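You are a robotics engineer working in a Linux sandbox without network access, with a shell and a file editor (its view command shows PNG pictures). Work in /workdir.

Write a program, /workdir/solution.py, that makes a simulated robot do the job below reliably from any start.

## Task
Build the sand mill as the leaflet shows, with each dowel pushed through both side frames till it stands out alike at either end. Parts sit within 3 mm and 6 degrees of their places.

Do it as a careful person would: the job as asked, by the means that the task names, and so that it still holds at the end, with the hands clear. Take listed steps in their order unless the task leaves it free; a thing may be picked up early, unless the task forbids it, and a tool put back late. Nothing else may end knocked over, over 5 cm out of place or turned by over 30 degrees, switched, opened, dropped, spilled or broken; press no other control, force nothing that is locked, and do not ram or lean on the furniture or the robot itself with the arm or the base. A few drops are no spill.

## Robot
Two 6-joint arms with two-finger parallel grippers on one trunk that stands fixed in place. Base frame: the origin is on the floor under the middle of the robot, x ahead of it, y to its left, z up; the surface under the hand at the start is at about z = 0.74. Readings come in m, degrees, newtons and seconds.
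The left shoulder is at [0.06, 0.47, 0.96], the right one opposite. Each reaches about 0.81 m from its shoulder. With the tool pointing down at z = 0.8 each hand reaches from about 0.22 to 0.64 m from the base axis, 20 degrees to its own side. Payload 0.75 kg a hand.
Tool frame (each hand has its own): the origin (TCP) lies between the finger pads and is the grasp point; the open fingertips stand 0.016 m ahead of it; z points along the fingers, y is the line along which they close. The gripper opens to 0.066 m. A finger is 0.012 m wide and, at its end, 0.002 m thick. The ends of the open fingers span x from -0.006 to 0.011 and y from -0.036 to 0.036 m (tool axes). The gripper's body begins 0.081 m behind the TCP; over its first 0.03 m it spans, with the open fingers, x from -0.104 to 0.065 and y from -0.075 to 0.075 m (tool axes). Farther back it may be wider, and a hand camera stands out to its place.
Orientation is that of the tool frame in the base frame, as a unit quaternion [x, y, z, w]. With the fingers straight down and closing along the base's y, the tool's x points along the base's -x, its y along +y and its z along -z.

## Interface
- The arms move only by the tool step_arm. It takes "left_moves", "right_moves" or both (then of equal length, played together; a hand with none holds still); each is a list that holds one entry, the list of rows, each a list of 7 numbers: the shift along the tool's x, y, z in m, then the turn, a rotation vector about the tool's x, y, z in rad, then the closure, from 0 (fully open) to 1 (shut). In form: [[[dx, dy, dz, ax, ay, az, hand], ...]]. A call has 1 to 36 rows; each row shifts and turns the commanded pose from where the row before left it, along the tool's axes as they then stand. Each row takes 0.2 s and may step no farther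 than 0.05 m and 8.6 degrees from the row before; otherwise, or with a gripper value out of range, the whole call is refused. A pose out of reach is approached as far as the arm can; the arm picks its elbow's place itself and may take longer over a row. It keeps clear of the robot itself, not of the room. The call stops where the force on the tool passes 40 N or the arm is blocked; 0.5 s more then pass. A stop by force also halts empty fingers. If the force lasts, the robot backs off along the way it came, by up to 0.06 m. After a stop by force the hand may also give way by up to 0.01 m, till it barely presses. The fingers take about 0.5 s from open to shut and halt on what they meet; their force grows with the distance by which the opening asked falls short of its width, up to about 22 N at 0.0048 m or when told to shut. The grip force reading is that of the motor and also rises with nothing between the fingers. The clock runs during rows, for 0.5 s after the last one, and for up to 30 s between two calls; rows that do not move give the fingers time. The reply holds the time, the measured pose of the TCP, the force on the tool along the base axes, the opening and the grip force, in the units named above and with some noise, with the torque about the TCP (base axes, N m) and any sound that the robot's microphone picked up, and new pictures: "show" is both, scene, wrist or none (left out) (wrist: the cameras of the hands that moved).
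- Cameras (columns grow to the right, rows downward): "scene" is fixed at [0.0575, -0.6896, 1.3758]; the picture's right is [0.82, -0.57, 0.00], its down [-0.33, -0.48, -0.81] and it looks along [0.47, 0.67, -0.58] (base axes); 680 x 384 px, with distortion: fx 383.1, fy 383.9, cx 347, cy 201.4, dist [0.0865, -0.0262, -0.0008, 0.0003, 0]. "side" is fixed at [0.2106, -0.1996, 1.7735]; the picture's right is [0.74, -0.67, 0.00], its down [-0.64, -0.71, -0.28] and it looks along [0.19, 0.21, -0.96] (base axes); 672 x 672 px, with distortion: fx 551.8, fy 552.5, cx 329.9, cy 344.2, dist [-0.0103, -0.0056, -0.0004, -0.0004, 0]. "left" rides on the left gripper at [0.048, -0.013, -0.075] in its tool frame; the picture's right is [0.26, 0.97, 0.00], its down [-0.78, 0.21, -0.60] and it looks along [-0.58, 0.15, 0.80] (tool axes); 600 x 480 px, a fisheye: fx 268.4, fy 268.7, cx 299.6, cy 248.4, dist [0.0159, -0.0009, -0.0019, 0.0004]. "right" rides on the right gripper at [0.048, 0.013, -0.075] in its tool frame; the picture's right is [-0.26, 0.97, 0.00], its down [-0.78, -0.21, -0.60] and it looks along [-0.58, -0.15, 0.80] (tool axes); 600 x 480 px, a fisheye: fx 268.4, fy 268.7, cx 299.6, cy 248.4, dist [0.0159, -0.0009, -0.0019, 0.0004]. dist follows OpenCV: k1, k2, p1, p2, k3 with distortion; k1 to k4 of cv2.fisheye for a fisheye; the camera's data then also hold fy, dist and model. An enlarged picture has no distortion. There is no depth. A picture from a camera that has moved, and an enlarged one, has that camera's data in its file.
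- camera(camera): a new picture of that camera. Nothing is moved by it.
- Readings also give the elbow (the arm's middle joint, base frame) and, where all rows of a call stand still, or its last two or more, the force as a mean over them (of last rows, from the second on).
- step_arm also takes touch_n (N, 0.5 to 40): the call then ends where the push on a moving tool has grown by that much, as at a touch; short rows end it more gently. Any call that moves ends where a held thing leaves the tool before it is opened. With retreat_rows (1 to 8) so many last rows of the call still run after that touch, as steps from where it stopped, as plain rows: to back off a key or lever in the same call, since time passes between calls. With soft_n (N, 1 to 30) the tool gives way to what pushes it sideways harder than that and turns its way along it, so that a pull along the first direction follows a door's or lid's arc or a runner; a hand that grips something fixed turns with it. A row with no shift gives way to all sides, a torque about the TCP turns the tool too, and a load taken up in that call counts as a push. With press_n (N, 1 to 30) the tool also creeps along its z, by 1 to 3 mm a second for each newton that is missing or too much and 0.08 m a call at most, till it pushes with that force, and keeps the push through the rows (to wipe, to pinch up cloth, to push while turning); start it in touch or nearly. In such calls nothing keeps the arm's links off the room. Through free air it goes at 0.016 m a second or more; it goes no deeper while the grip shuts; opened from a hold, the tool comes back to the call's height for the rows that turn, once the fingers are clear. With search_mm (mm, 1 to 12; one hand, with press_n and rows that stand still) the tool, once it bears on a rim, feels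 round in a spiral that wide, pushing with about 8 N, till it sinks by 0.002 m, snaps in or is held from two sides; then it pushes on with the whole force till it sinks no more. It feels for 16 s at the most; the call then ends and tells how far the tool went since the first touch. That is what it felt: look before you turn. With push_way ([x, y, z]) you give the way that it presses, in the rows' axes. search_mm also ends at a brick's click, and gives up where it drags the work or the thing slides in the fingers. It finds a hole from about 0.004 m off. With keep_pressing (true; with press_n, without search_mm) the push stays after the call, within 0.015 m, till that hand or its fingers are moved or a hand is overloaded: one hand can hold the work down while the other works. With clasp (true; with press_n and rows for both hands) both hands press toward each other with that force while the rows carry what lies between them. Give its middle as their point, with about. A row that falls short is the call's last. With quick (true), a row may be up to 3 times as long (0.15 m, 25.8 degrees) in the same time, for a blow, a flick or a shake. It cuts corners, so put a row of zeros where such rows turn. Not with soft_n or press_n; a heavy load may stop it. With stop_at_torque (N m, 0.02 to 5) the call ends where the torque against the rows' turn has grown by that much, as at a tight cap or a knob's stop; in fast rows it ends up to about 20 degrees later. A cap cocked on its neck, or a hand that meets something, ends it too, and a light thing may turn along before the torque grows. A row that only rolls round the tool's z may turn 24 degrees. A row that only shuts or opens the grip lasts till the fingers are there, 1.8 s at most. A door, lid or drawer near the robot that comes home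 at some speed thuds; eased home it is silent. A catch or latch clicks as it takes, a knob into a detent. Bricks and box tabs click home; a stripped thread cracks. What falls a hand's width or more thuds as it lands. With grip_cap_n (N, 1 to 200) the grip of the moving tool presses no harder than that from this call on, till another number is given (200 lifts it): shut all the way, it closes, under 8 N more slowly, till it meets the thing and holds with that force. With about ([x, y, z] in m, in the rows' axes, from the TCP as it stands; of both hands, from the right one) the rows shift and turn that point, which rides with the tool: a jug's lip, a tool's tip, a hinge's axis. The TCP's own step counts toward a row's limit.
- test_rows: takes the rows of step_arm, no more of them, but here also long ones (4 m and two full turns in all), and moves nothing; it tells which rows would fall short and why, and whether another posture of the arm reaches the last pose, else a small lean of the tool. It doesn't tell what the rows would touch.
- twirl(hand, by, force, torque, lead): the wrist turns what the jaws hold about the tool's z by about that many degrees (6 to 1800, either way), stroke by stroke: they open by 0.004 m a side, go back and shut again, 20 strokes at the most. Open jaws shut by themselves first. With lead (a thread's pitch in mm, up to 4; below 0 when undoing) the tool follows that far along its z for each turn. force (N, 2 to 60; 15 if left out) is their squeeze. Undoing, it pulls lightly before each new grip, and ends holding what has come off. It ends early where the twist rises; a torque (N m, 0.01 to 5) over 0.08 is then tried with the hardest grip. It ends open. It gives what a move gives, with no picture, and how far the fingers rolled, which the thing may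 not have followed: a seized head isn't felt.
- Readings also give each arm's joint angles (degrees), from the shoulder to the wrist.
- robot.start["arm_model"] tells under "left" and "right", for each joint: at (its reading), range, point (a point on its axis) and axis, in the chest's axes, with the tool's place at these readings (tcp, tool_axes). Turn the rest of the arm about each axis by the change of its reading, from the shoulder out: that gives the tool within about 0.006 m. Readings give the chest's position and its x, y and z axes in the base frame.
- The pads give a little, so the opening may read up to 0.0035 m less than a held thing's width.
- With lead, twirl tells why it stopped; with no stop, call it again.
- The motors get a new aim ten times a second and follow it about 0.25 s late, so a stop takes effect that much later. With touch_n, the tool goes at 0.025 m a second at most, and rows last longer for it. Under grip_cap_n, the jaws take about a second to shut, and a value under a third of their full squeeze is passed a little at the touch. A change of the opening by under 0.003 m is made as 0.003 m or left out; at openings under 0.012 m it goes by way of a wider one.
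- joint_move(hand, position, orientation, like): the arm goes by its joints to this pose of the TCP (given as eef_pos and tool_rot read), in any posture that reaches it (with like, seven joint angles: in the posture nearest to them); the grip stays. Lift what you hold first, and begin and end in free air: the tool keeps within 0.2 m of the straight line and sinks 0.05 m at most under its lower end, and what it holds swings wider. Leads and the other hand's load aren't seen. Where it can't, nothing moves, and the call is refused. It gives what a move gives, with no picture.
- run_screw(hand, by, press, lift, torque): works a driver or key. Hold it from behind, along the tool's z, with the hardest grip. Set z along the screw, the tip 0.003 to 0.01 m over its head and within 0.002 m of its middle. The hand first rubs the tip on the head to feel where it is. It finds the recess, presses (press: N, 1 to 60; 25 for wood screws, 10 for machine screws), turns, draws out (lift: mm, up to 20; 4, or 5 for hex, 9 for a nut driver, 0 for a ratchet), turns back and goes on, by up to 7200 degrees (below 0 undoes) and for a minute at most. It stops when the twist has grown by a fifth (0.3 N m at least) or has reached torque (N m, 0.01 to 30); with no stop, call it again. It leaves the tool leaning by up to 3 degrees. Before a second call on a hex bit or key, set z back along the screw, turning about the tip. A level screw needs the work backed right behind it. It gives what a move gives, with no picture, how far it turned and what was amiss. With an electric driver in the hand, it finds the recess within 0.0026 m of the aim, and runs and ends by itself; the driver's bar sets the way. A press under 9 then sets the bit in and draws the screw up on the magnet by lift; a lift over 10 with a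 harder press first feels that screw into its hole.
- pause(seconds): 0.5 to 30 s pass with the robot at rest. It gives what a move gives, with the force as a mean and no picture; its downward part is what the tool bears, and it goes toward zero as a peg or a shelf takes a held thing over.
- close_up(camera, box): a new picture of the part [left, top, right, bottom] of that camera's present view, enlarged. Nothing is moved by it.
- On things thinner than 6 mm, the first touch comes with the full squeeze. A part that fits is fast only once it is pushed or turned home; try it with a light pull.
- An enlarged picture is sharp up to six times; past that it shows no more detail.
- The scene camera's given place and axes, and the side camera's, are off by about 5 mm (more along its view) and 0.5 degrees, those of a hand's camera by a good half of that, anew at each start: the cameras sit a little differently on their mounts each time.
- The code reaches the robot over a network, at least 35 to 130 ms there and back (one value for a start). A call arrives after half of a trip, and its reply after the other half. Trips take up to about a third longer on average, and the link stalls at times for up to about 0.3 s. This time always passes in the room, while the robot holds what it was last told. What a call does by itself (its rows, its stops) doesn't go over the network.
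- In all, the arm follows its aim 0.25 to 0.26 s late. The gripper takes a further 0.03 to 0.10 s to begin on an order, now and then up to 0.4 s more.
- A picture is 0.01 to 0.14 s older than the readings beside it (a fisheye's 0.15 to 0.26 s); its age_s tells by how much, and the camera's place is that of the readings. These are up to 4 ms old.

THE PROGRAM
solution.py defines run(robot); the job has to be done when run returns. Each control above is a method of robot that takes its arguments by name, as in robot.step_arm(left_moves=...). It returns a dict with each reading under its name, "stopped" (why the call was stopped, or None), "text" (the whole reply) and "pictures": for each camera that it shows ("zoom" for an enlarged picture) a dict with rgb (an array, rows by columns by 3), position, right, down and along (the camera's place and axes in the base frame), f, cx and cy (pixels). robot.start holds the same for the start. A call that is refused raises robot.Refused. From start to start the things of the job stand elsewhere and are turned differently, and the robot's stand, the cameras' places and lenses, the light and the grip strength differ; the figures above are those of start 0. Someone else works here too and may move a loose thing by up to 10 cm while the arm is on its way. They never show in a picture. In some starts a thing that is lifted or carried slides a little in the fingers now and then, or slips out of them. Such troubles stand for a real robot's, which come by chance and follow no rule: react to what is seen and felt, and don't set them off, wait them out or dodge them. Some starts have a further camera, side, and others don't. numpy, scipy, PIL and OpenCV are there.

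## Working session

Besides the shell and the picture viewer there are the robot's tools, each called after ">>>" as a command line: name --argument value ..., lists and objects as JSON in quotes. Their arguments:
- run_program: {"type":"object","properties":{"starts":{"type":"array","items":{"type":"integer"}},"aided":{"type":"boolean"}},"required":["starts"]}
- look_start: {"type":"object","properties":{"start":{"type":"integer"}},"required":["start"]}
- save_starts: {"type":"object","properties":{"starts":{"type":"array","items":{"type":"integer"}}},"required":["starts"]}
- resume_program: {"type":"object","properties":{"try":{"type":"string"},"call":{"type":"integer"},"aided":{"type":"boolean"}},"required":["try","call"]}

Start 0 reads:
t: 0.0
left_eef_pos: [0.3734, 0.1869, 0.9914]
left_tool_rot: [0.002, 1.0, 0.006, -0.005]
left_ft_force: [0.0, -0.3, 1.1]
left_ft_torque: [0.03, 0.01, 0.0]
left_opening: 0.0661
left_finger_force: 0.0
left_joint angles: [42.1, 13.7, 0.0, 85.1, 0.0, 82.1, 41.9]
left_elbow: [0.1561, 0.3829, 1.2371]
right_eef_pos: [0.2633, -0.1183, 1.0682]
right_tool_rot: [-0.002, 1.0, -0.007, -0.004]
right_ft_force: [0.8, 0.1, 0.3]
right_ft_torque: [-0.01, 0.0, -0.01]
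right_opening: 0.0661
right_finger_force: 0.0
right_joint angles: [60.0, 9.9, 0.0, 75.7, 0.0, 95.4, 59.7]
right_elbow: [0.115, -0.3739, 1.2451]
chest position: [-0.0, -0.0001, 0.96]
chest axes: [[1.0, 0.0, 0.0], [0.0, 1.0, 0.0], [0.0, 0.0, 1.0]]
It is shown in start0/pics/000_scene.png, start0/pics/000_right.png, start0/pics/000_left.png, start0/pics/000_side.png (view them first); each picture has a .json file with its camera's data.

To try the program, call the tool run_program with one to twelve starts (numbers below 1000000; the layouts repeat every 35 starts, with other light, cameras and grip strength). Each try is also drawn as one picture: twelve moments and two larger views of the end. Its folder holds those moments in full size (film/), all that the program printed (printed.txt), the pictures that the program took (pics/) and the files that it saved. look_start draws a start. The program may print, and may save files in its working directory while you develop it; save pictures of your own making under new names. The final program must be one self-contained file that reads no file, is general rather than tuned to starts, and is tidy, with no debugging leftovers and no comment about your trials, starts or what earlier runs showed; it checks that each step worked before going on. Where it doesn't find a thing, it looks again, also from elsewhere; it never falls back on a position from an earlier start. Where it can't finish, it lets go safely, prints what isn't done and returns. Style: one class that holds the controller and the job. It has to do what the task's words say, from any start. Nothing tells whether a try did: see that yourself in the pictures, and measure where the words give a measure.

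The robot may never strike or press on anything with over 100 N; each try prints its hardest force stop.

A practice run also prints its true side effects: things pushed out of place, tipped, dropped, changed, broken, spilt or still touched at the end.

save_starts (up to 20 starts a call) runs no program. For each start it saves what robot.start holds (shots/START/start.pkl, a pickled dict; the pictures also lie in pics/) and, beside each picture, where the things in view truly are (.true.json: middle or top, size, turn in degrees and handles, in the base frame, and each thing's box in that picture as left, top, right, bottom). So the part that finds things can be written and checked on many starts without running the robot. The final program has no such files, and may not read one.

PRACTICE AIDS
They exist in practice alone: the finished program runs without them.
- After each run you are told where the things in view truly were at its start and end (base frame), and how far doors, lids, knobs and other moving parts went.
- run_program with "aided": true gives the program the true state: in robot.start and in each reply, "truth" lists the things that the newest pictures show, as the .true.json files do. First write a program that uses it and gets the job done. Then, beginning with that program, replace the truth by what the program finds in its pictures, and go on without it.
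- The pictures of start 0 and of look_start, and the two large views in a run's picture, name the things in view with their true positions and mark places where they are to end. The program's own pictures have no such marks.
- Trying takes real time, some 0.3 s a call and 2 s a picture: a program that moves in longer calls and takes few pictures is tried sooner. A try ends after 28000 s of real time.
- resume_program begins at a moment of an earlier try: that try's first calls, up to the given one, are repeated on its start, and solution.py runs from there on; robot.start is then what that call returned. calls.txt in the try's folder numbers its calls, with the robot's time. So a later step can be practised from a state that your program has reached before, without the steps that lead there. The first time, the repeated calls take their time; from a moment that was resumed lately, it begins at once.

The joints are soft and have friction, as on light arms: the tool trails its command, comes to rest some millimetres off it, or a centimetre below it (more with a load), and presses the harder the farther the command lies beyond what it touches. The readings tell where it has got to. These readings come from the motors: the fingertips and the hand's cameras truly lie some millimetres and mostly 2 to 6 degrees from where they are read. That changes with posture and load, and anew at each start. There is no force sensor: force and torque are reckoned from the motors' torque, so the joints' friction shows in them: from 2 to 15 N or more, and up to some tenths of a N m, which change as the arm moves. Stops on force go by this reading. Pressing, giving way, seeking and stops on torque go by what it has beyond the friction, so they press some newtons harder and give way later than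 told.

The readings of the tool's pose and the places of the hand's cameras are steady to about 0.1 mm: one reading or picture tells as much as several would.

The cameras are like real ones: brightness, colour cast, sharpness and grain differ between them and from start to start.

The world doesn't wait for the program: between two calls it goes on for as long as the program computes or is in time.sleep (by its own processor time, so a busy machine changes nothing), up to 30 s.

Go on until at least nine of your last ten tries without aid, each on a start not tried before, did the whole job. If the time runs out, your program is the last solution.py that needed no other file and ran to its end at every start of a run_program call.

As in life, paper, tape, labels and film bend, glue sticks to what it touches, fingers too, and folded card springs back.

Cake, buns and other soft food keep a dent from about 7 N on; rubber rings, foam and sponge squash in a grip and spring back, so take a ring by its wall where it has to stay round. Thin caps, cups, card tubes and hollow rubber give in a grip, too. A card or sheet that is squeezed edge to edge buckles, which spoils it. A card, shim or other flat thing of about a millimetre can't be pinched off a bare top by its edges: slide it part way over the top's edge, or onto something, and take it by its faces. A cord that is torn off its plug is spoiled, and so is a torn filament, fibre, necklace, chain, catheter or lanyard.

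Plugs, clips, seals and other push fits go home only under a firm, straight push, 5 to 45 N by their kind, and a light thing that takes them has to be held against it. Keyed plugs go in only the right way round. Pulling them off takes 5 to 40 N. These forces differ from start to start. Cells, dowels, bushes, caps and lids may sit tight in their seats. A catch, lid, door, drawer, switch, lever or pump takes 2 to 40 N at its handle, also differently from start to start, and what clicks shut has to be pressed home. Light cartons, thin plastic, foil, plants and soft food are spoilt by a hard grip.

```bash
cd /workdir; ls -laR . | head -60; nproc; free -g; python3 -V; pip list 2>/dev/null | head -50
```

```text
.:
total 16
drwxr-xr-x  4 agent agent 4096 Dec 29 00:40 .
drwxr-xr-x 22 root  root  4096 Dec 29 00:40 ..
drwxr-xr-x  2 agent agent 4096 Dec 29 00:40 pics
drwxr-xr-x  3 agent agent 4096 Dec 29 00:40 start0

./pics:
total 8
drwxr-xr-x 2 agent agent 4096 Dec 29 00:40 .
drwxr-xr-x 4 agent agent 4096 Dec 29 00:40 ..

./start0:
total 12
drwxr-xr-x 3 agent agent 4096 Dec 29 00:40 .
drwxr-xr-x 4 agent agent 4096 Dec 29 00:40 ..
drwxr-xr-x 2 agent agent 4096 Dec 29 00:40 pics

./start0/pics:
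total 1648
drwxr-xr-x 2 agent agent   4096 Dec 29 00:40 .
drwxr-xr-x 3 agent agent   4096 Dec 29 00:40 ..
-rw-r--r-- 1 agent agent    273 Jan  1  1970 000_left.json
-rw-r--r-- 1 agent agent 371316 Jan  1  1970 000_left.png
-rw-r--r-- 1 agent agent    278 Jan  1  1970 000_right.json
-rw-r--r-- 1 agent agent 365548 Jan  1  1970 000_right.png
-rw-r--r-- 1 agent agent    277 Jan  1  1970 000_scene.json
-rw-r--r-- 1 agent agent 383988 Jan  1  1970 000_scene.png
-rw-r--r-- 1 agent agent    278 Jan  1  1970 000_side.json
-rw-r--r-- 1 agent agent 533677 Jan  1  1970 000_side.png
2
               total        used        free      shared  buff/cache   available
Mem:               3           0           3           0           0           3
Swap:              0           0           0
Python 3.13.15
```

View /workdir/start0/pics/000_scene.png

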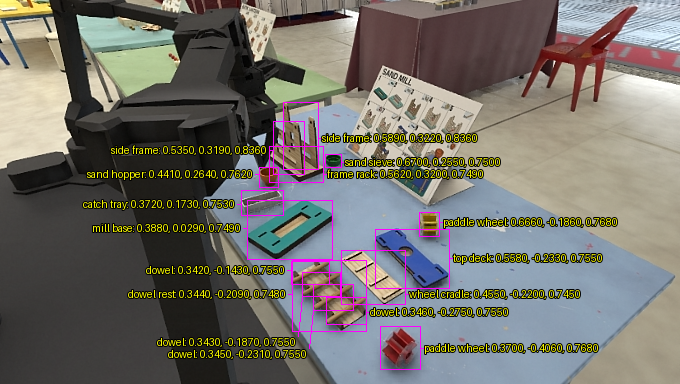

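View /workdir/start0/pics/000_side.png

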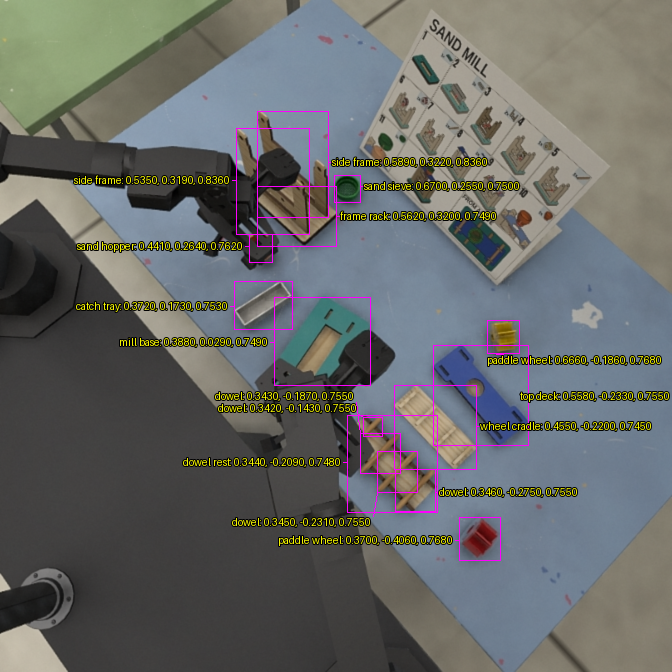

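View /workdir/start0/pics/000_left.png

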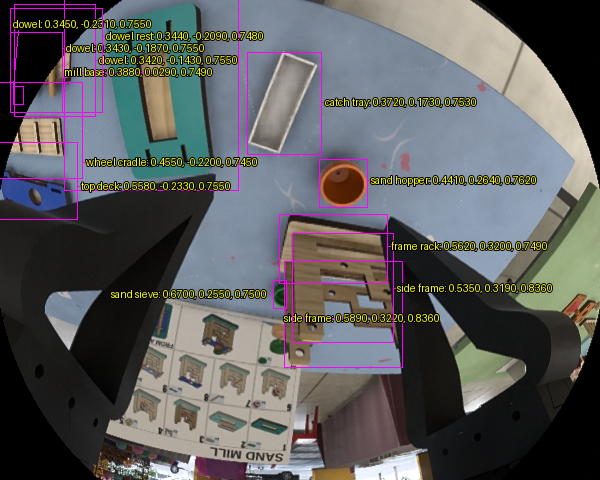

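View /workdir/start0/pics/000_right.png

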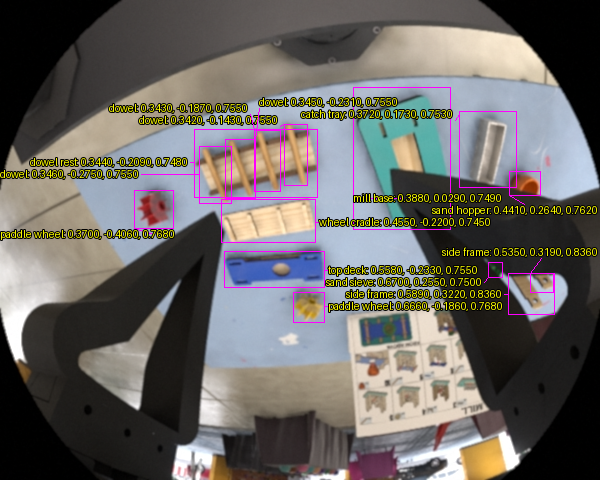

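>>> save_starts --starts '[0,1,2,3,4,5,6,7,8,9,10,11,12,13,14,15,16,17,18,19]'

```text
shots/0: start.pkl, pics/000_scene.true.json, pics/000_right.true.json, pics/000_left.true.json, pics/000_side.true.json
shots/1: start.pkl, pics/000_scene.true.json, pics/000_right.true.json, pics/000_left.true.json, pics/000_side.true.json
shots/2: start.pkl, pics/000_scene.true.json, pics/000_right.true.json, pics/000_left.true.json, pics/000_side.true.json
shots/3: start.pkl, pics/000_scene.true.json, pics/000_right.true.json, pics/000_left.true.json, pics/000_side.true.json
shots/4: start.pkl, pics/000_scene.true.json, pics/000_right.true.json, pics/000_left.true.json, pics/000_side.true.json
shots/5: start.pkl, pics/000_scene.true.json, pics/000_right.true.json, pics/000_left.true.json, pics/000_side.true.json
shots/6: start.pkl, pics/000_scene.true.json, pics/000_right.true.json, pics/000_left.true.json, pics/000_side.true.json
shots/7: start.pkl, pics/000_scene.true.json, pics/000_right.true.json, pics/000_left.true.json, pics/000_side.true.json
shots/8: start.pkl, pics/000_scene.true.json, pics/000_right.true.json, pics/000_left.true.json, pics/000_side.true.json
shots/9: start.pkl, pics/000_scene.true.json, pics/000_right.true.json, pics/000_left.true.json, pics/000_side.true.json
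shots/10: start.pkl, pics/000_scene.true.json, pics/000_right.true.json, pics/000_left.true.json, pics/000_side.true.json
shots/11: start.pkl, pics/000_scene.true.json, pics/000_right.true.json, pics/000_left.true.json, pics/000_side.true.json
shots/12: start.pkl, pics/000_scene.true.json, pics/000_right.true.json, pics/000_left.true.json, pics/000_side.true.json
shots/13: start.pkl, pics/000_scene.true.json, pics/000_right.true.json, pics/000_left.true.json, pics/000_side.true.json
shots/14: start.pkl, pics/000_scene.true.json, pics/000_right.true.json, pics/000_left.true.json, pics/000_side.true.json
shots/15: start.pkl, pics/000_scene.true.json, pics/000_right.true.json, pics/000_left.true.json, pics/000_side.true.json
shots/16: start.pkl, pics/000_scene.true.json, pics/000_right.true.json, pics/000_left.true.json, pics/000_side.true.json
shots/17: start.pkl, pics/000_scene.true.json, pics/000_right.true.json, pics/000_left.true.json, pics/000_side.true.json
shots/18: start.pkl, pics/000_scene.true.json, pics/000_right.true.json, pics/000_left.true.json, pics/000_side.true.json
shots/19: start.pkl, pics/000_scene.true.json, pics/000_right.true.json, pics/000_left.true.json, pics/000_side.true.json
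```

```bash
cd /workdir; cat start0/pics/*.json; python3 -c "
import numpy, scipy, cv2, PIL; print(numpy.__version__, scipy.__version__, cv2.__version__, PIL.__version__)
import pkgutil; print([m.name for m in pkgutil.iter_modules()][:400])"; which gcc g++ cc
```

```text
{"position": [0.3265, 0.1733, 1.0667], "right": [-0.254, 0.9671, 0.0133], "down": [0.782, 0.1972, 0.5912], "along": [0.5691, 0.1605, -0.8064], "f": 268.4, "cx": 299.6, "cy": 248.4, "fy": 268.7, "dist": [0.0159, -0.0009, -0.0019, 0.0004], "model": "fisheye", "age_s": 0.221}{"position": [0.2157, -0.1054, 1.1446], "right": [0.2518, 0.9677, -0.0156], "down": [0.7811, -0.1936, 0.5936], "along": [0.5713, -0.1617, -0.8047], "f": 268.4, "cx": 299.6, "cy": 248.4, "fy": 268.7, "dist": [0.0159, -0.0009, -0.0019, 0.0004], "model": "fisheye", "age_s": 0.203}{"position": [0.0575, -0.6896, 1.3758], "right": [0.8197, -0.5728, 0.0], "down": [-0.3331, -0.4766, -0.8136], "along": [0.466, 0.6669, -0.5814], "f": 383.1, "cx": 347.0, "cy": 201.4, "fy": 383.9, "dist": [0.0865, -0.0262, -0.0008, 0.0003, 0], "model": "radial", "age_s": 0.024}{"position": [0.2106, -0.1996, 1.7735], "right": [0.7416, -0.6709, 0.0], "down": [-0.6441, -0.712, -0.2797], "along": [0.1877, 0.2074, -0.9601], "f": 551.8, "cx": 329.9, "cy": 344.2, "fy": 552.5, "dist": [-0.0103, -0.0056, -0.0004, -0.0004, 0], "model": "radial", "age_s": 0.03}2.3.5 1.16.1 4.12.0 12.3.0
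['cv2', 'robot_link', '__future__', '__hello__', '__phello__', '_aix_support', '_android_support', '_apple_support', '_collections_abc', '_colorize', '_compat_pickle', '_compression', '_ios_support', '_markupbase', '_opcode_metadata', '_osx_support', '_py_abc', '_pydatetime', '_pydecimal', '_pyio', '_pylong', '_pyrepl', '_sitebuiltins', '_strptime', '_sysconfigdata__linux_x86_64-linux-gnu', '_threading_local', '_weakrefset', 'abc', 'antigravity', 'argparse', 'ast', 'asyncio', 'base64', 'bdb', 'bisect', 'bz2', 'cProfile', 'calendar', 'cmd', 'code', 'codecs', 'codeop', 'collections', 'colorsys', 'compileall', 'concurrent', 'configparser', 'contextlib', 'contextvars', 'copy', 'copyreg', 'csv', 'ctypes', 'curses', 'dataclasses', 'datetime', 'dbm', 'decimal', 'difflib', 'dis', 'doctest', 'email', 'encodings', 'ensurepip', 'enum', 'filecmp', 'fileinput', 'fnmatch', 'fractions', 'ftplib', 'functools', 'genericpath', 'getopt', 'getpass', 'gettext', 'glob', 'graphlib', 'gzip', 'hashlib', 'heapq', 'hmac', 'html', 'http', 'idlelib', 'imaplib', 'importlib', 'inspect', 'io', 'ipaddress', 'json', 'keyword', 'linecache', 'locale', 'logging', 'lzma', 'mailbox', 'mimetypes', 'modulefinder', 'multiprocessing', 'netrc', 'ntpath', 'nturl2path', 'numbers', 'opcode', 'operator', 'optparse', 'os', 'pathlib', 'pdb', 'pickle', 'pickletools', 'pkgutil', 'platform', 'plistlib', 'poplib', 'posixpath', 'pprint', 'profile', 'pstats', 'pty', 'py_compile', 'pyclbr', 'pydoc', 'pydoc_data', 'queue', 'quopri', 'random', 're', 'reprlib', 'rlcompleter', 'runpy', 'sched', 'secrets', 'selectors', 'shelve', 'shlex', 'shutil', 'signal', 'site', 'smtplib', 'socket', 'socketserver', 'sqlite3', 'sre_compile', 'sre_constants', 'sre_parse', 'ssl', 'stat', 'statistics', 'string', 'stringprep', 'struct', 'subprocess',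 'symtable', 'sysconfig', 'tabnanny', 'tarfile', 'tempfile', 'test', 'textwrap', 'this', 'threading', 'timeit', 'tkinter', 'token', 'tokenize', 'tomllib', 'trace', 'traceback', 'tracemalloc', 'tty', 'turtle', 'turtledemo', 'types', 'typing', 'unittest', 'urllib', 'uuid', 'venv', 'warnings', 'wave', 'weakref', 'webbrowser', 'wsgiref', 'xml', 'xmlrpc', 'zipapp', 'zipfile', 'zipimport', 'zoneinfo', '_asyncio', '_bisect', '_blake2', '_bz2', '_codecs_cn', '_codecs_hk', '_codecs_iso2022', '_codecs_jp', '_codecs_kr', '_codecs_tw', '_contextvars', '_csv', '_ctypes', '_ctypes_test', '_curses', '_curses_panel', '_datetime', '_dbm', '_decimal', '_elementtree', '_gdbm', '_hashlib', '_heapq', '_interpchannels', '_interpqueues', '_interpreters', '_json', '_lsprof', '_lzma', '_md5', '_multibytecodec', '_multiprocessing', '_opcode', '_pickle', '_posixshmem', '_posixsubprocess', '_queue', '_random', '_sha1', '_sha2', '_sha3', '_socket', '_sqlite3', '_ssl', '_statistics', '_struct', '_testbuffer', '_testcapi', '_testclinic', '_testclinic_limited', '_testexternalinspection', '_testimportmultiple', '_testinternalcapi', '_testlimitedcapi', '_testmultiphase', '_testsinglephase', '_uuid', '_xxtestfuzz', '_zoneinfo', 'array', 'binascii', 'cmath', 'fcntl', 'grp', 'math', 'mmap', 'pyexpat', 'readline', 'resource', 'select', 'syslog', 'termios', 'unicodedata', 'xxlimited', 'xxlimited_35', 'xxsubtype', 'zlib', 'OpenGL', 'PIL', 'absl', 'etils', 'fsspec', 'glfw', 'importlib_resources', 'mujoco', 'numpy', 'scipy', 'typing_extensions', 'zipp']which: no gcc in (/usr/local/sbin:/usr/local/bin:/usr/sbin:/usr/bin:/sbin:/bin)
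which: no g++ in (/usr/local/sbin:/usr/local/bin:/usr/sbin:/usr/bin:/sbin:/bin)
which: no cc in (/usr/local/sbin:/usr/local/bin:/usr/sbin:/usr/bin:/sbin:/bin)
```

```bash
cd /workdir; ls shots/0 shots/0/pics; cat shots/0/pics/000_side.true.json; echo; python3 -c "
import pickle
d=pickle.load(open('shots/0/start.pkl','rb'))
for k,v in d.items():
    if k=='pictures':
        for c,p in v.items(): print(c,{a:(b if a!='rgb' else b.shape) for a,b in p.items()})
    else: print(k,':',v)
"
```

```text
shots/0:
pics
start.pkl

shots/0/pics:
000_left.json
000_left.png
000_left.true.json
000_right.json
000_right.png
000_right.true.json
000_scene.json
000_scene.png
000_scene.true.json
000_side.json
000_side.png
000_side.true.json
{"time_s": 0.0, "things": [{"name": "mill base", "centre": [0.388, 0.029, 0.749], "size": [0.204, 0.112, 0.018], "yaw": 15.0, "tilt": 0, "foot_top_z": [0.74, 0.758], "box": [274, 297, 370, 385]}, {"name": "catch tray", "centre": [0.372, 0.173, 0.753], "size": [0.108, 0.038, 0.027], "yaw": -7.0, "tilt": 0, "foot_top_z": [0.74, 0.767], "box": [234, 281, 292, 329]}, {"name": "side frame", "centre": [0.589, 0.322, 0.836], "size": [0.18, 0.006, 0.178], "yaw": -87.0, "tilt": 0, "foot_top_z": [0.747, 0.925], "box": [257, 111, 328, 217]}, {"name": "side frame", "centre": [0.535, 0.319, 0.836], "size": [0.18, 0.006, 0.178], "yaw": -87.0, "tilt": 0, "foot_top_z": [0.747, 0.925], "box": [236, 128, 309, 234]}, {"name": "paddle wheel", "centre": [0.666, -0.186, 0.768], "size": [0.056, 0.04, 0.056], "yaw": 56.0, "tilt": 0, "foot_top_z": [0.74, 0.796], "box": [487, 320, 519, 353]}, {"name": "paddle wheel", "centre": [0.37, -0.406, 0.768], "size": [0.056, 0.04, 0.056], "yaw": 6.0, "tilt": 0, "foot_top_z": [0.74, 0.796], "box": [459, 517, 500, 560]}, {"name": "dowel", "centre":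 [0.342, -0.143, 0.755], "size": [0.01, 0.096, 0.01], "yaw": -88.0, "tilt": 8, "foot_top_z": [0.749, 0.761], "box": [363, 417, 382, 436]}, {"name": "dowel", "centre": [0.343, -0.187, 0.755], "size": [0.01, 0.096, 0.01], "yaw": -88.0, "tilt": 8, "foot_top_z": [0.749, 0.761], "box": [360, 433, 400, 473]}, {"name": "dowel", "centre": [0.345, -0.231, 0.755], "size": [0.01, 0.096, 0.01], "yaw": -88.0, "tilt": 8, "foot_top_z": [0.749, 0.761], "box": [377, 451, 417, 492]}, {"name": "dowel", "centre": [0.346, -0.275, 0.755], "size": [0.01, 0.096, 0.01], "yaw": -88.0, "tilt": 8, "foot_top_z": [0.749, 0.761], "box": [395, 469, 435, 511]}, {"name": "top deck", "centre": [0.558, -0.233, 0.755], "size": [0.188, 0.072, 0.006], "yaw": -95.0, "tilt": 0, "foot_top_z": [0.752, 0.758], "box": [433, 345, 528, 445]}, {"name": "sand hopper", "centre": [0.441, 0.264, 0.762], "size": [0.054, 0.054, 0.044], "yaw": -77.0, "tilt": 0, "foot_top_z": [0.74, 0.784], "box": [249, 234, 272, 262]}, {"name": "sand sieve", "centre": [0.67, 0.255, 0.75], "size": [0.054, 0.054, 0.021], "yaw": -85.0, "tilt": 0, "foot_top_z": [0.74, 0.761], "box": [334, 175, 360, 202]}, {"name": "frame rack", "centre": [0.562, 0.32, 0.749], "size": [0.196, 0.096, 0.018], "yaw": -87.0, "tilt": 0, "foot_top_z": [0.74, 0.758], "box": [257, 186, 336, 246]}, {"name": "dowel rest", "centre": [0.344, -0.209, 0.748], "size": [0.18, 0.062, 0.016], "yaw": -88.0, "tilt": 0, "foot_top_z": [0.74, 0.756], "box": [347, 415, 437, 512]}, {"name": "wheel cradle", "centre": [0.455, -0.22, 0.745], "size": [0.16, 0.06, 0.01], "yaw": -90.0, "tilt": 0, "foot_top_z": [0.74, 0.75], "box": [394, 385, 476, 469]}]}
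stopped : None
text : t: 0.0
left_eef_pos: [0.3734, 0.1869, 0.9914]
left_tool_rot: [0.002, 1.0, 0.006, -0.005]
left_ft_force: [0.0, -0.3, 1.1]
left_ft_torque: [0.03, 0.01, 0.0]
left_opening: 0.0661
left_finger_force: 0.0
left_joint angles: [42.1, 13.7, 0.0, 85.1, 0.0, 82.1, 41.9]
left_elbow: [0.1561, 0.3829, 1.2371]
right_eef_pos: [0.2633, -0.1183, 1.0682]
right_tool_rot: [-0.002, 1.0, -0.007, -0.004]
right_ft_force: [0.8, 0.1, 0.3]
right_ft_torque: [-0.01, 0.0, -0.01]
right_opening: 0.0661
right_finger_force: 0.0
right_joint angles: [60.0, 9.9, 0.0, 75.7, 0.0, 95.4, 59.7]
right_elbow: [0.115, -0.3739, 1.2451]
chest position: [-0.0, -0.0001, 0.96]
chest axes: [[1.0, 0.0, 0.0], [0.0, 1.0, 0.0], [0.0, 0.0, 1.0]]
t : 0.0
left_eef_pos : [0.3734, 0.1869, 0.9914]
left_tool_rot : [0.002, 1.0, 0.006, -0.005]
left_ft_force : [0.0, -0.3, 1.1]
left_ft_torque : [0.03, 0.01, 0.0]
left_opening : 0.0661
left_finger_force : 0.0
left_joint angles : [42.1, 13.7, 0.0, 85.1, 0.0, 82.1, 41.9]
left_elbow : [0.1561, 0.3829, 1.2371]
right_eef_pos : [0.2633, -0.1183, 1.0682]
right_tool_rot : [-0.002, 1.0, -0.007, -0.004]
right_ft_force : [0.8, 0.1, 0.3]
right_ft_torque : [-0.01, 0.0, -0.01]
right_opening : 0.0661
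right_finger_force : 0.0
right_joint angles : [60.0, 9.9, 0.0, 75.7, 0.0, 95.4, 59.7]
right_elbow : [0.115, -0.3739, 1.2451]
chest position : [-0.0, -0.0001, 0.96]
chest axes : [[1.0, 0.0, 0.0], [0.0, 1.0, 0.0], [0.0, 0.0, 1.0]]
scene {'position': array([ 0.0575, -0.6896,  1.3758]), 'right': array([ 0.8197, -0.5728,  0.    ]), 'down': array([-0.3331, -0.4766, -0.8136]), 'along': array([ 0.466 ,  0.6669, -0.5814]), 'f': 383.1, 'cx': 347.0, 'cy': 201.4, 'fy': 383.9, 'dist': array([ 0.0865, -0.0262, -0.0008,  0.0003,  0.    ]), 'model': 'radial', 'age_s': 0.024, 'rgb': (384, 680, 3)}
right {'position': array([ 0.2157, -0.1054,  1.1446]), 'right': array([ 0.2518,  0.9677, -0.0156]), 'down': array([ 0.7811, -0.1936,  0.5936]), 'along': array([ 0.5713, -0.1617, -0.8047]), 'f': 268.4, 'cx': 299.6, 'cy': 248.4, 'fy': 268.7, 'dist': array([ 0.0159, -0.0009, -0.0019,  0.0004]), 'model': 'fisheye', 'age_s': 0.203, 'rgb': (480, 600, 3)}
left {'position': array([0.3265, 0.1733, 1.0667]), 'right': array([-0.254 ,  0.9671,  0.0133]), 'down': array([0.782 , 0.1972, 0.5912]), 'along': array([ 0.5691,  0.1605, -0.8064]), 'f': 268.4, 'cx': 299.6, 'cy': 248.4, 'fy': 268.7, 'dist': array([ 0.0159, -0.0009, -0.0019,  0.0004]), 'model': 'fisheye', 'age_s': 0.221, 'rgb': (480, 600, 3)}
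side {'position': array([ 0.2106, -0.1996,  1.7735]), 'right': array([ 0.7416, -0.6709,  0.    ]), 'down': array([-0.6441, -0.712 , -0.2797]), 'along': array([ 0.1877,  0.2074, -0.9601]), 'f': 551.8, 'cx': 329.9, 'cy': 344.2, 'fy': 552.5, 'dist': array([-0.0103, -0.0056, -0.0004, -0.0004,  0.    ]), 'model': 'radial', 'age_s': 0.03, 'rgb': (672, 672, 3)}
arm_model : {'left': {'at': [42.12, 13.74, 0.0, 85.1, -0.05, 82.08, 41.93], 'range': [[-175.0, 175.0], [-104.0, 70.0], [0.0, 0.0], [2.0, 178.0], [-175.0, 175.0], [-105.0, 126.0], [-175.0, 175.0]], 'point': [[0.06, 0.47, -0.048], [0.06, 0.47, 0.0], [0.06, 0.47, 0.0], [0.1558, 0.3834, 0.2773], [0.3023, 0.2508, 0.2465], [0.3756, 0.1846, 0.2311], [0.3744, 0.1858, 0.1264]], 'axis': [[0.0, 0.0, -1.0], [0.6707, 0.7417, 0.0], [0.0, 0.0, 0.0], [0.6707, 0.7417, 0.0], [-0.7329, 0.6628, 0.1538], [0.6708, 0.7416, 0.0008], [0.0115, -0.0115, 0.9999]], 'slides': [False, False, False, False, False, False, False], 'tcp': [0.3734, 0.1869, 0.0314], 'tool_axes': [[-0.9999, 0.0027, 0.0107], [0.0028, 0.9999, 0.0115], [-0.0107, 0.0115, -0.9999]]}, 'right': {'at': [59.97, 9.92, 0.0, 75.68, 0.03, 95.35, 59.72], 'range': [[-175.0, 175.0], [-104.0, 70.0], [0.0, 0.0], [2.0, 178.0], [-175.0, 175.0], [-105.0, 126.0], [-175.0, 175.0]], 'point': [[0.06, -0.47, -0.048], [0.06, -0.47, 0.0], [0.06, -0.47, 0.0], [0.1152, -0.3745, 0.2853], [0.215, -0.2018, 0.3006], [0.2649, -0.1155, 0.3082], [0.264, -0.117, 0.2035]], 'axis': [[0.0, 0.0, 1.0], [-0.8658, 0.5005, 0.0], [0.0, 0.0, 0.0], [-0.8658, 0.5005, 0.0], [0.499, 0.8632, 0.0766], [-0.8658, 0.5004, 0.0006], [-0.0088, -0.0141, -0.9999]], 'slides': [False, False, False, False, False, False, False], 'tcp': [0.2632, -0.1183, 0.1085], 'tool_axes': [[-1.0, -0.0035, 0.0081], [-0.0036, 0.9999, -0.0141], [-0.008, -0.0141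, -0.9999]]}}
```

>>> save_starts --starts '[20,21,22,23,24,25,26,27,28,29,30,31,32,33,34]'

```text
shots/20: start.pkl, pics/000_scene.true.json, pics/000_right.true.json, pics/000_left.true.json, pics/000_side.true.json
shots/21: start.pkl, pics/000_scene.true.json, pics/000_right.true.json, pics/000_left.true.json, pics/000_side.true.json
shots/22: start.pkl, pics/000_scene.true.json, pics/000_right.true.json, pics/000_left.true.json, pics/000_side.true.json
shots/23: start.pkl, pics/000_scene.true.json, pics/000_right.true.json, pics/000_left.true.json, pics/000_side.true.json
shots/24: start.pkl, pics/000_scene.true.json, pics/000_right.true.json, pics/000_left.true.json, pics/000_side.true.json
shots/25: start.pkl, pics/000_scene.true.json, pics/000_right.true.json, pics/000_left.true.json, pics/000_side.true.json
shots/26: start.pkl, pics/000_scene.true.json, pics/000_right.true.json, pics/000_left.true.json, pics/000_side.true.json
shots/27: start.pkl, pics/000_scene.true.json, pics/000_right.true.json, pics/000_left.true.json, pics/000_side.true.json
shots/28: start.pkl, pics/000_scene.true.json, pics/000_right.true.json, pics/000_left.true.json, pics/000_side.true.json
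shots/29: start.pkl, pics/000_scene.true.json, pics/000_right.true.json, pics/000_left.true.json, pics/000_side.true.json
shots/30: start.pkl, pics/000_scene.true.json, pics/000_right.true.json, pics/000_left.true.json, pics/000_side.true.json
shots/31: start.pkl, pics/000_scene.true.json, pics/000_right.true.json, pics/000_left.true.json, pics/000_side.true.json
shots/32: start.pkl, pics/000_scene.true.json, pics/000_right.true.json, pics/000_left.true.json, pics/000_side.true.json
shots/33: start.pkl, pics/000_scene.true.json, pics/000_right.true.json, pics/000_left.true.json, pics/000_side.true.json
shots/34: start.pkl, pics/000_scene.true.json, pics/000_right.true.json, pics/000_left.true.json, pics/000_side.true.json
```

```bash
cd /workdir; cat > solution.py <<'EOF'
import numpy as np
from PIL import Image
def run(robot):
    for i,(cam,box) in enumerate([('scene',[350,55,510,215]),('side',[350,0,620,290]),('side',[390,20,510,140]),('side',[480,90,600,210]),('side',[360,90,480,210]),('side',[430,160,560,290]),
        ('scene',[230,90,350,210]),('scene',[235,190,345,270]),('scene',[280,230,420,340]),('scene',[360,200,460,300]),('side',[340,380,480,520]),('side',[420,310,540,450])]):
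        r=robot.close_up(camera=cam,box=box)
        p=r['pictures']
        print(r['text'])
        print({k:{a:(b if a!='rgb' else b.shape) for a,b in v.items()} for k,v in p.items()})
EOF
```

```text
(no output)
```

>>> run_program --starts '[0]'

```text
start 0: the program ran to its end; ended at 2 s after 12 calls; force stops 0; side effects: none; picture: runs/003_start0/film.png
truly, at the start (base frame, m): mill base middle [0.388, 0.029, 0.749], turned 15.0 degrees; catch tray middle [0.372, 0.173, 0.753], turned -7.0 degrees; side frame middle [0.589, 0.322, 0.836], turned -87.0 degrees; side frame middle [0.535, 0.319, 0.836], turned -87.0 degrees; paddle wheel middle [0.666, -0.186, 0.768], turned 56.0 degrees; paddle wheel middle [0.37, -0.406, 0.768], turned 6.0 degrees; dowel middle [0.342, -0.143, 0.755], turned -88.0 degrees; dowel middle [0.343, -0.187, 0.755], turned -88.0 degrees; dowel middle [0.345, -0.231, 0.755], turned -88.0 degrees; dowel middle [0.346, -0.275, 0.755], turned -88.0 degrees; top deck middle [0.558, -0.233, 0.755], turned -95.0 degrees; sand hopper middle [0.441, 0.264, 0.762], turned -77.0 degrees; sand sieve middle [0.67, 0.255, 0.75], turned -85.0 degrees; frame rack middle [0.562, 0.32, 0.749], turned -87.0 degrees; dowel rest middle [0.344, -0.209, 0.748], turned -88.0 degrees; wheel cradle middle [0.455, -0.22, 0.745], turned -90.0 degrees
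truly, at the end (base frame, m): mill base middle [0.388, 0.029, 0.749], turned 15.0 degrees; catch tray middle [0.372, 0.173, 0.753], turned -7.0 degrees; side frame middle [0.589, 0.322, 0.836], turned -87.0 degrees; side frame middle [0.535, 0.319, 0.836], turned -87.0 degrees; paddle wheel middle [0.666, -0.186, 0.768], turned 56.0 degrees; paddle wheel middle [0.37, -0.406, 0.768], turned 6.0 degrees; dowel middle [0.342, -0.143, 0.755], turned -88.0 degrees; dowel middle [0.343, -0.187, 0.755], turned -88.0 degrees; dowel middle [0.345, -0.231, 0.755], turned -88.0 degrees; dowel middle [0.346, -0.275, 0.755], turned -88.0 degrees; top deck middle [0.558, -0.233, 0.755], turned -95.0 degrees; sand hopper middle [0.441, 0.264, 0.762], turned -77.0 degrees; sand sieve middle [0.67, 0.255, 0.75], turned -85.0 degrees; frame rack middle [0.562, 0.32, 0.749], turned -87.0 degrees; dowel rest middle [0.344, -0.209, 0.748], turned -88.0 degrees; wheel cradle middle [0.455, -0.22, 0.745], turned -90.0 degrees
and cy of its own
{'zoom': {'position': array([ 0.2106, -0.1996,  1.7735]), 'right': array([ 0.7416, -0.6709,  0.    ]), 'down': array([-0.6441, -0.712 , -0.2797]), 'along': array([ 0.1877,  0.2074, -0.9601]), 'f': 3075.7, 'cx': -167.9, 'cy': 1419.2, 'age_s': 0.033, 'rgb': (672, 672, 3)}}
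5.14 times; it has an f, cx and cy of its own
{'zoom': {'position': array([ 0.2106, -0.1996,  1.7735]), 'right': array([ 0.7416, -0.6709,  0.    ]), 'down': array([-0.6441, -0.712 , -0.2797]), 'along': array([ 0.1877,  0.2074, -0.9601]), 'f': 2834.6, 'cx': -514.5, 'cy': 948.8, 'age_s': 0.017, 'rgb': (672, 672, 3)}}
3.24 times; it has an f, cx and cy of its own
{'zoom': {'position': array([ 0.0575, -0.6896,  1.3758]), 'right': array([ 0.8197, -0.5728,  0.    ]), 'down': array([-0.3331, -0.4766, -0.8136]), 'along': array([ 0.466 ,  0.6669, -0.5814]), 'f': 1239.6, 'cx': 522.8, 'cy': 357.0, 'age_s': 0.039, 'rgb': (385, 680, 3)}}
4.83 times; it has an f, cx and cy of its own
{'zoom': {'position': array([ 0.0575, -0.6896,  1.3758]), 'right': array([ 0.8197, -0.5728,  0.    ]), 'down': array([-0.3331, -0.4766, -0.8136]), 'along': array([ 0.466 ,  0.6669, -0.5814]), 'f': 1849.8, 'cx': 613.3, 'cy': 54.9, 'age_s': 0.046, 'rgb': (385, 680, 3)}}
3.55 times; it has an f, cx and cy of its own
{'zoom': {'position': array([ 0.0575, -0.6896,  1.3758]), 'right': array([ 0.8197, -0.5728,  0.    ]), 'down': array([-0.3331, -0.4766, -0.8136]), 'along': array([ 0.466 ,  0.6669, -0.5814]), 'f': 1358.4, 'cx': 329.5, 'cy': -100.9, 'age_s': 0.03, 'rgb': (385, 680, 3)}}
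3.88 times; it has an f, cx and cy of its own
{'zoom': {'position': array([ 0.0575, -0.6896,  1.3758]), 'right': array([ 0.8197, -0.5728,  0.    ]), 'down': array([-0.3331, -0.4766, -0.8136]), 'along': array([ 0.466 ,  0.6669, -0.5814]), 'f': 1485.0, 'cx': 97.4, 'cy': 5.3, 'age_s': 0.017, 'rgb': (385, 680, 3)}}
4.79 times; it has an f, cx and cy of its own
{'zoom': {'position': array([ 0.2106, -0.1996,  1.7735]), 'right': array([ 0.7416, -0.6709,  0.    ]), 'down': array([-0.6441, -0.712 , -0.2797]), 'along': array([ 0.1877,  0.2074, -0.9601]), 'f': 2641.0, 'cx': -48.4, 'cy': -170.9, 'age_s': 0.03, 'rgb': (672, 672, 3)}}
4.79 times; it has an f, cx and cy of its own
{'zoom': {'position': array([ 0.2106, -0.1996,  1.7735]), 'right': array([ 0.7416, -0.6709,  0.    ]), 'down': array([-0.6441, -0.712 , -0.2797]), 'along': array([ 0.1877,  0.2074, -0.9601]), 'f': 2645.7, 'cx': -385.3, 'cy': 163.8, 'age_s': 0.038, 'rgb': (672, 672, 3)}}
```

```bash
cd /workdir; ls -R runs/003_start0; cat runs/003_start0/calls.txt
```

```text
runs/003_start0:
calls.txt
film
film.png
pics
printed.txt
solution.py

runs/003_start0/film:
00_0s.png
01_0s.png
02_0s.png
03_0s.png
04_0s.png
05_0s.png
06_2s.png
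07_2s.png
08_2s.png
09_2s.png
10_2s.png
11_2s.png

runs/003_start0/pics:
000_left.json
000_left.png
000_right.json
000_right.png
000_scene.json
000_scene.png
000_side.json
000_side.png
001_zoom.json
001_zoom.png
002_zoom.json
002_zoom.png
003_zoom.json
003_zoom.png
004_zoom.json
004_zoom.png
005_zoom.json
005_zoom.png
006_zoom.json
006_zoom.png
007_zoom.json
007_zoom.png
008_zoom.json
008_zoom.png
009_zoom.json
009_zoom.png
010_zoom.json
010_zoom.png
011_zoom.json
011_zoom.png
012_zoom.json
012_zoom.png
1 0.1 s close_up
2 0.3 s close_up
3 0.4 s close_up
4 0.6 s close_up
5 0.7 s close_up
6 0.8 s close_up
7 1.0 s close_up
8 1.1 s close_up
9 1.3 s close_up
10 1.4 s close_up
11 1.6 s close_up
12 1.7 s close_up
```

View /workdir/runs/003_start0/film.png

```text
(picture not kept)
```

View /workdir/runs/003_start0/pics/002_zoom.png

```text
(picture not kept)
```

View /workdir/runs/003_start0/pics/003_zoom.png

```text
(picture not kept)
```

View /workdir/runs/003_start0/pics/006_zoom.png

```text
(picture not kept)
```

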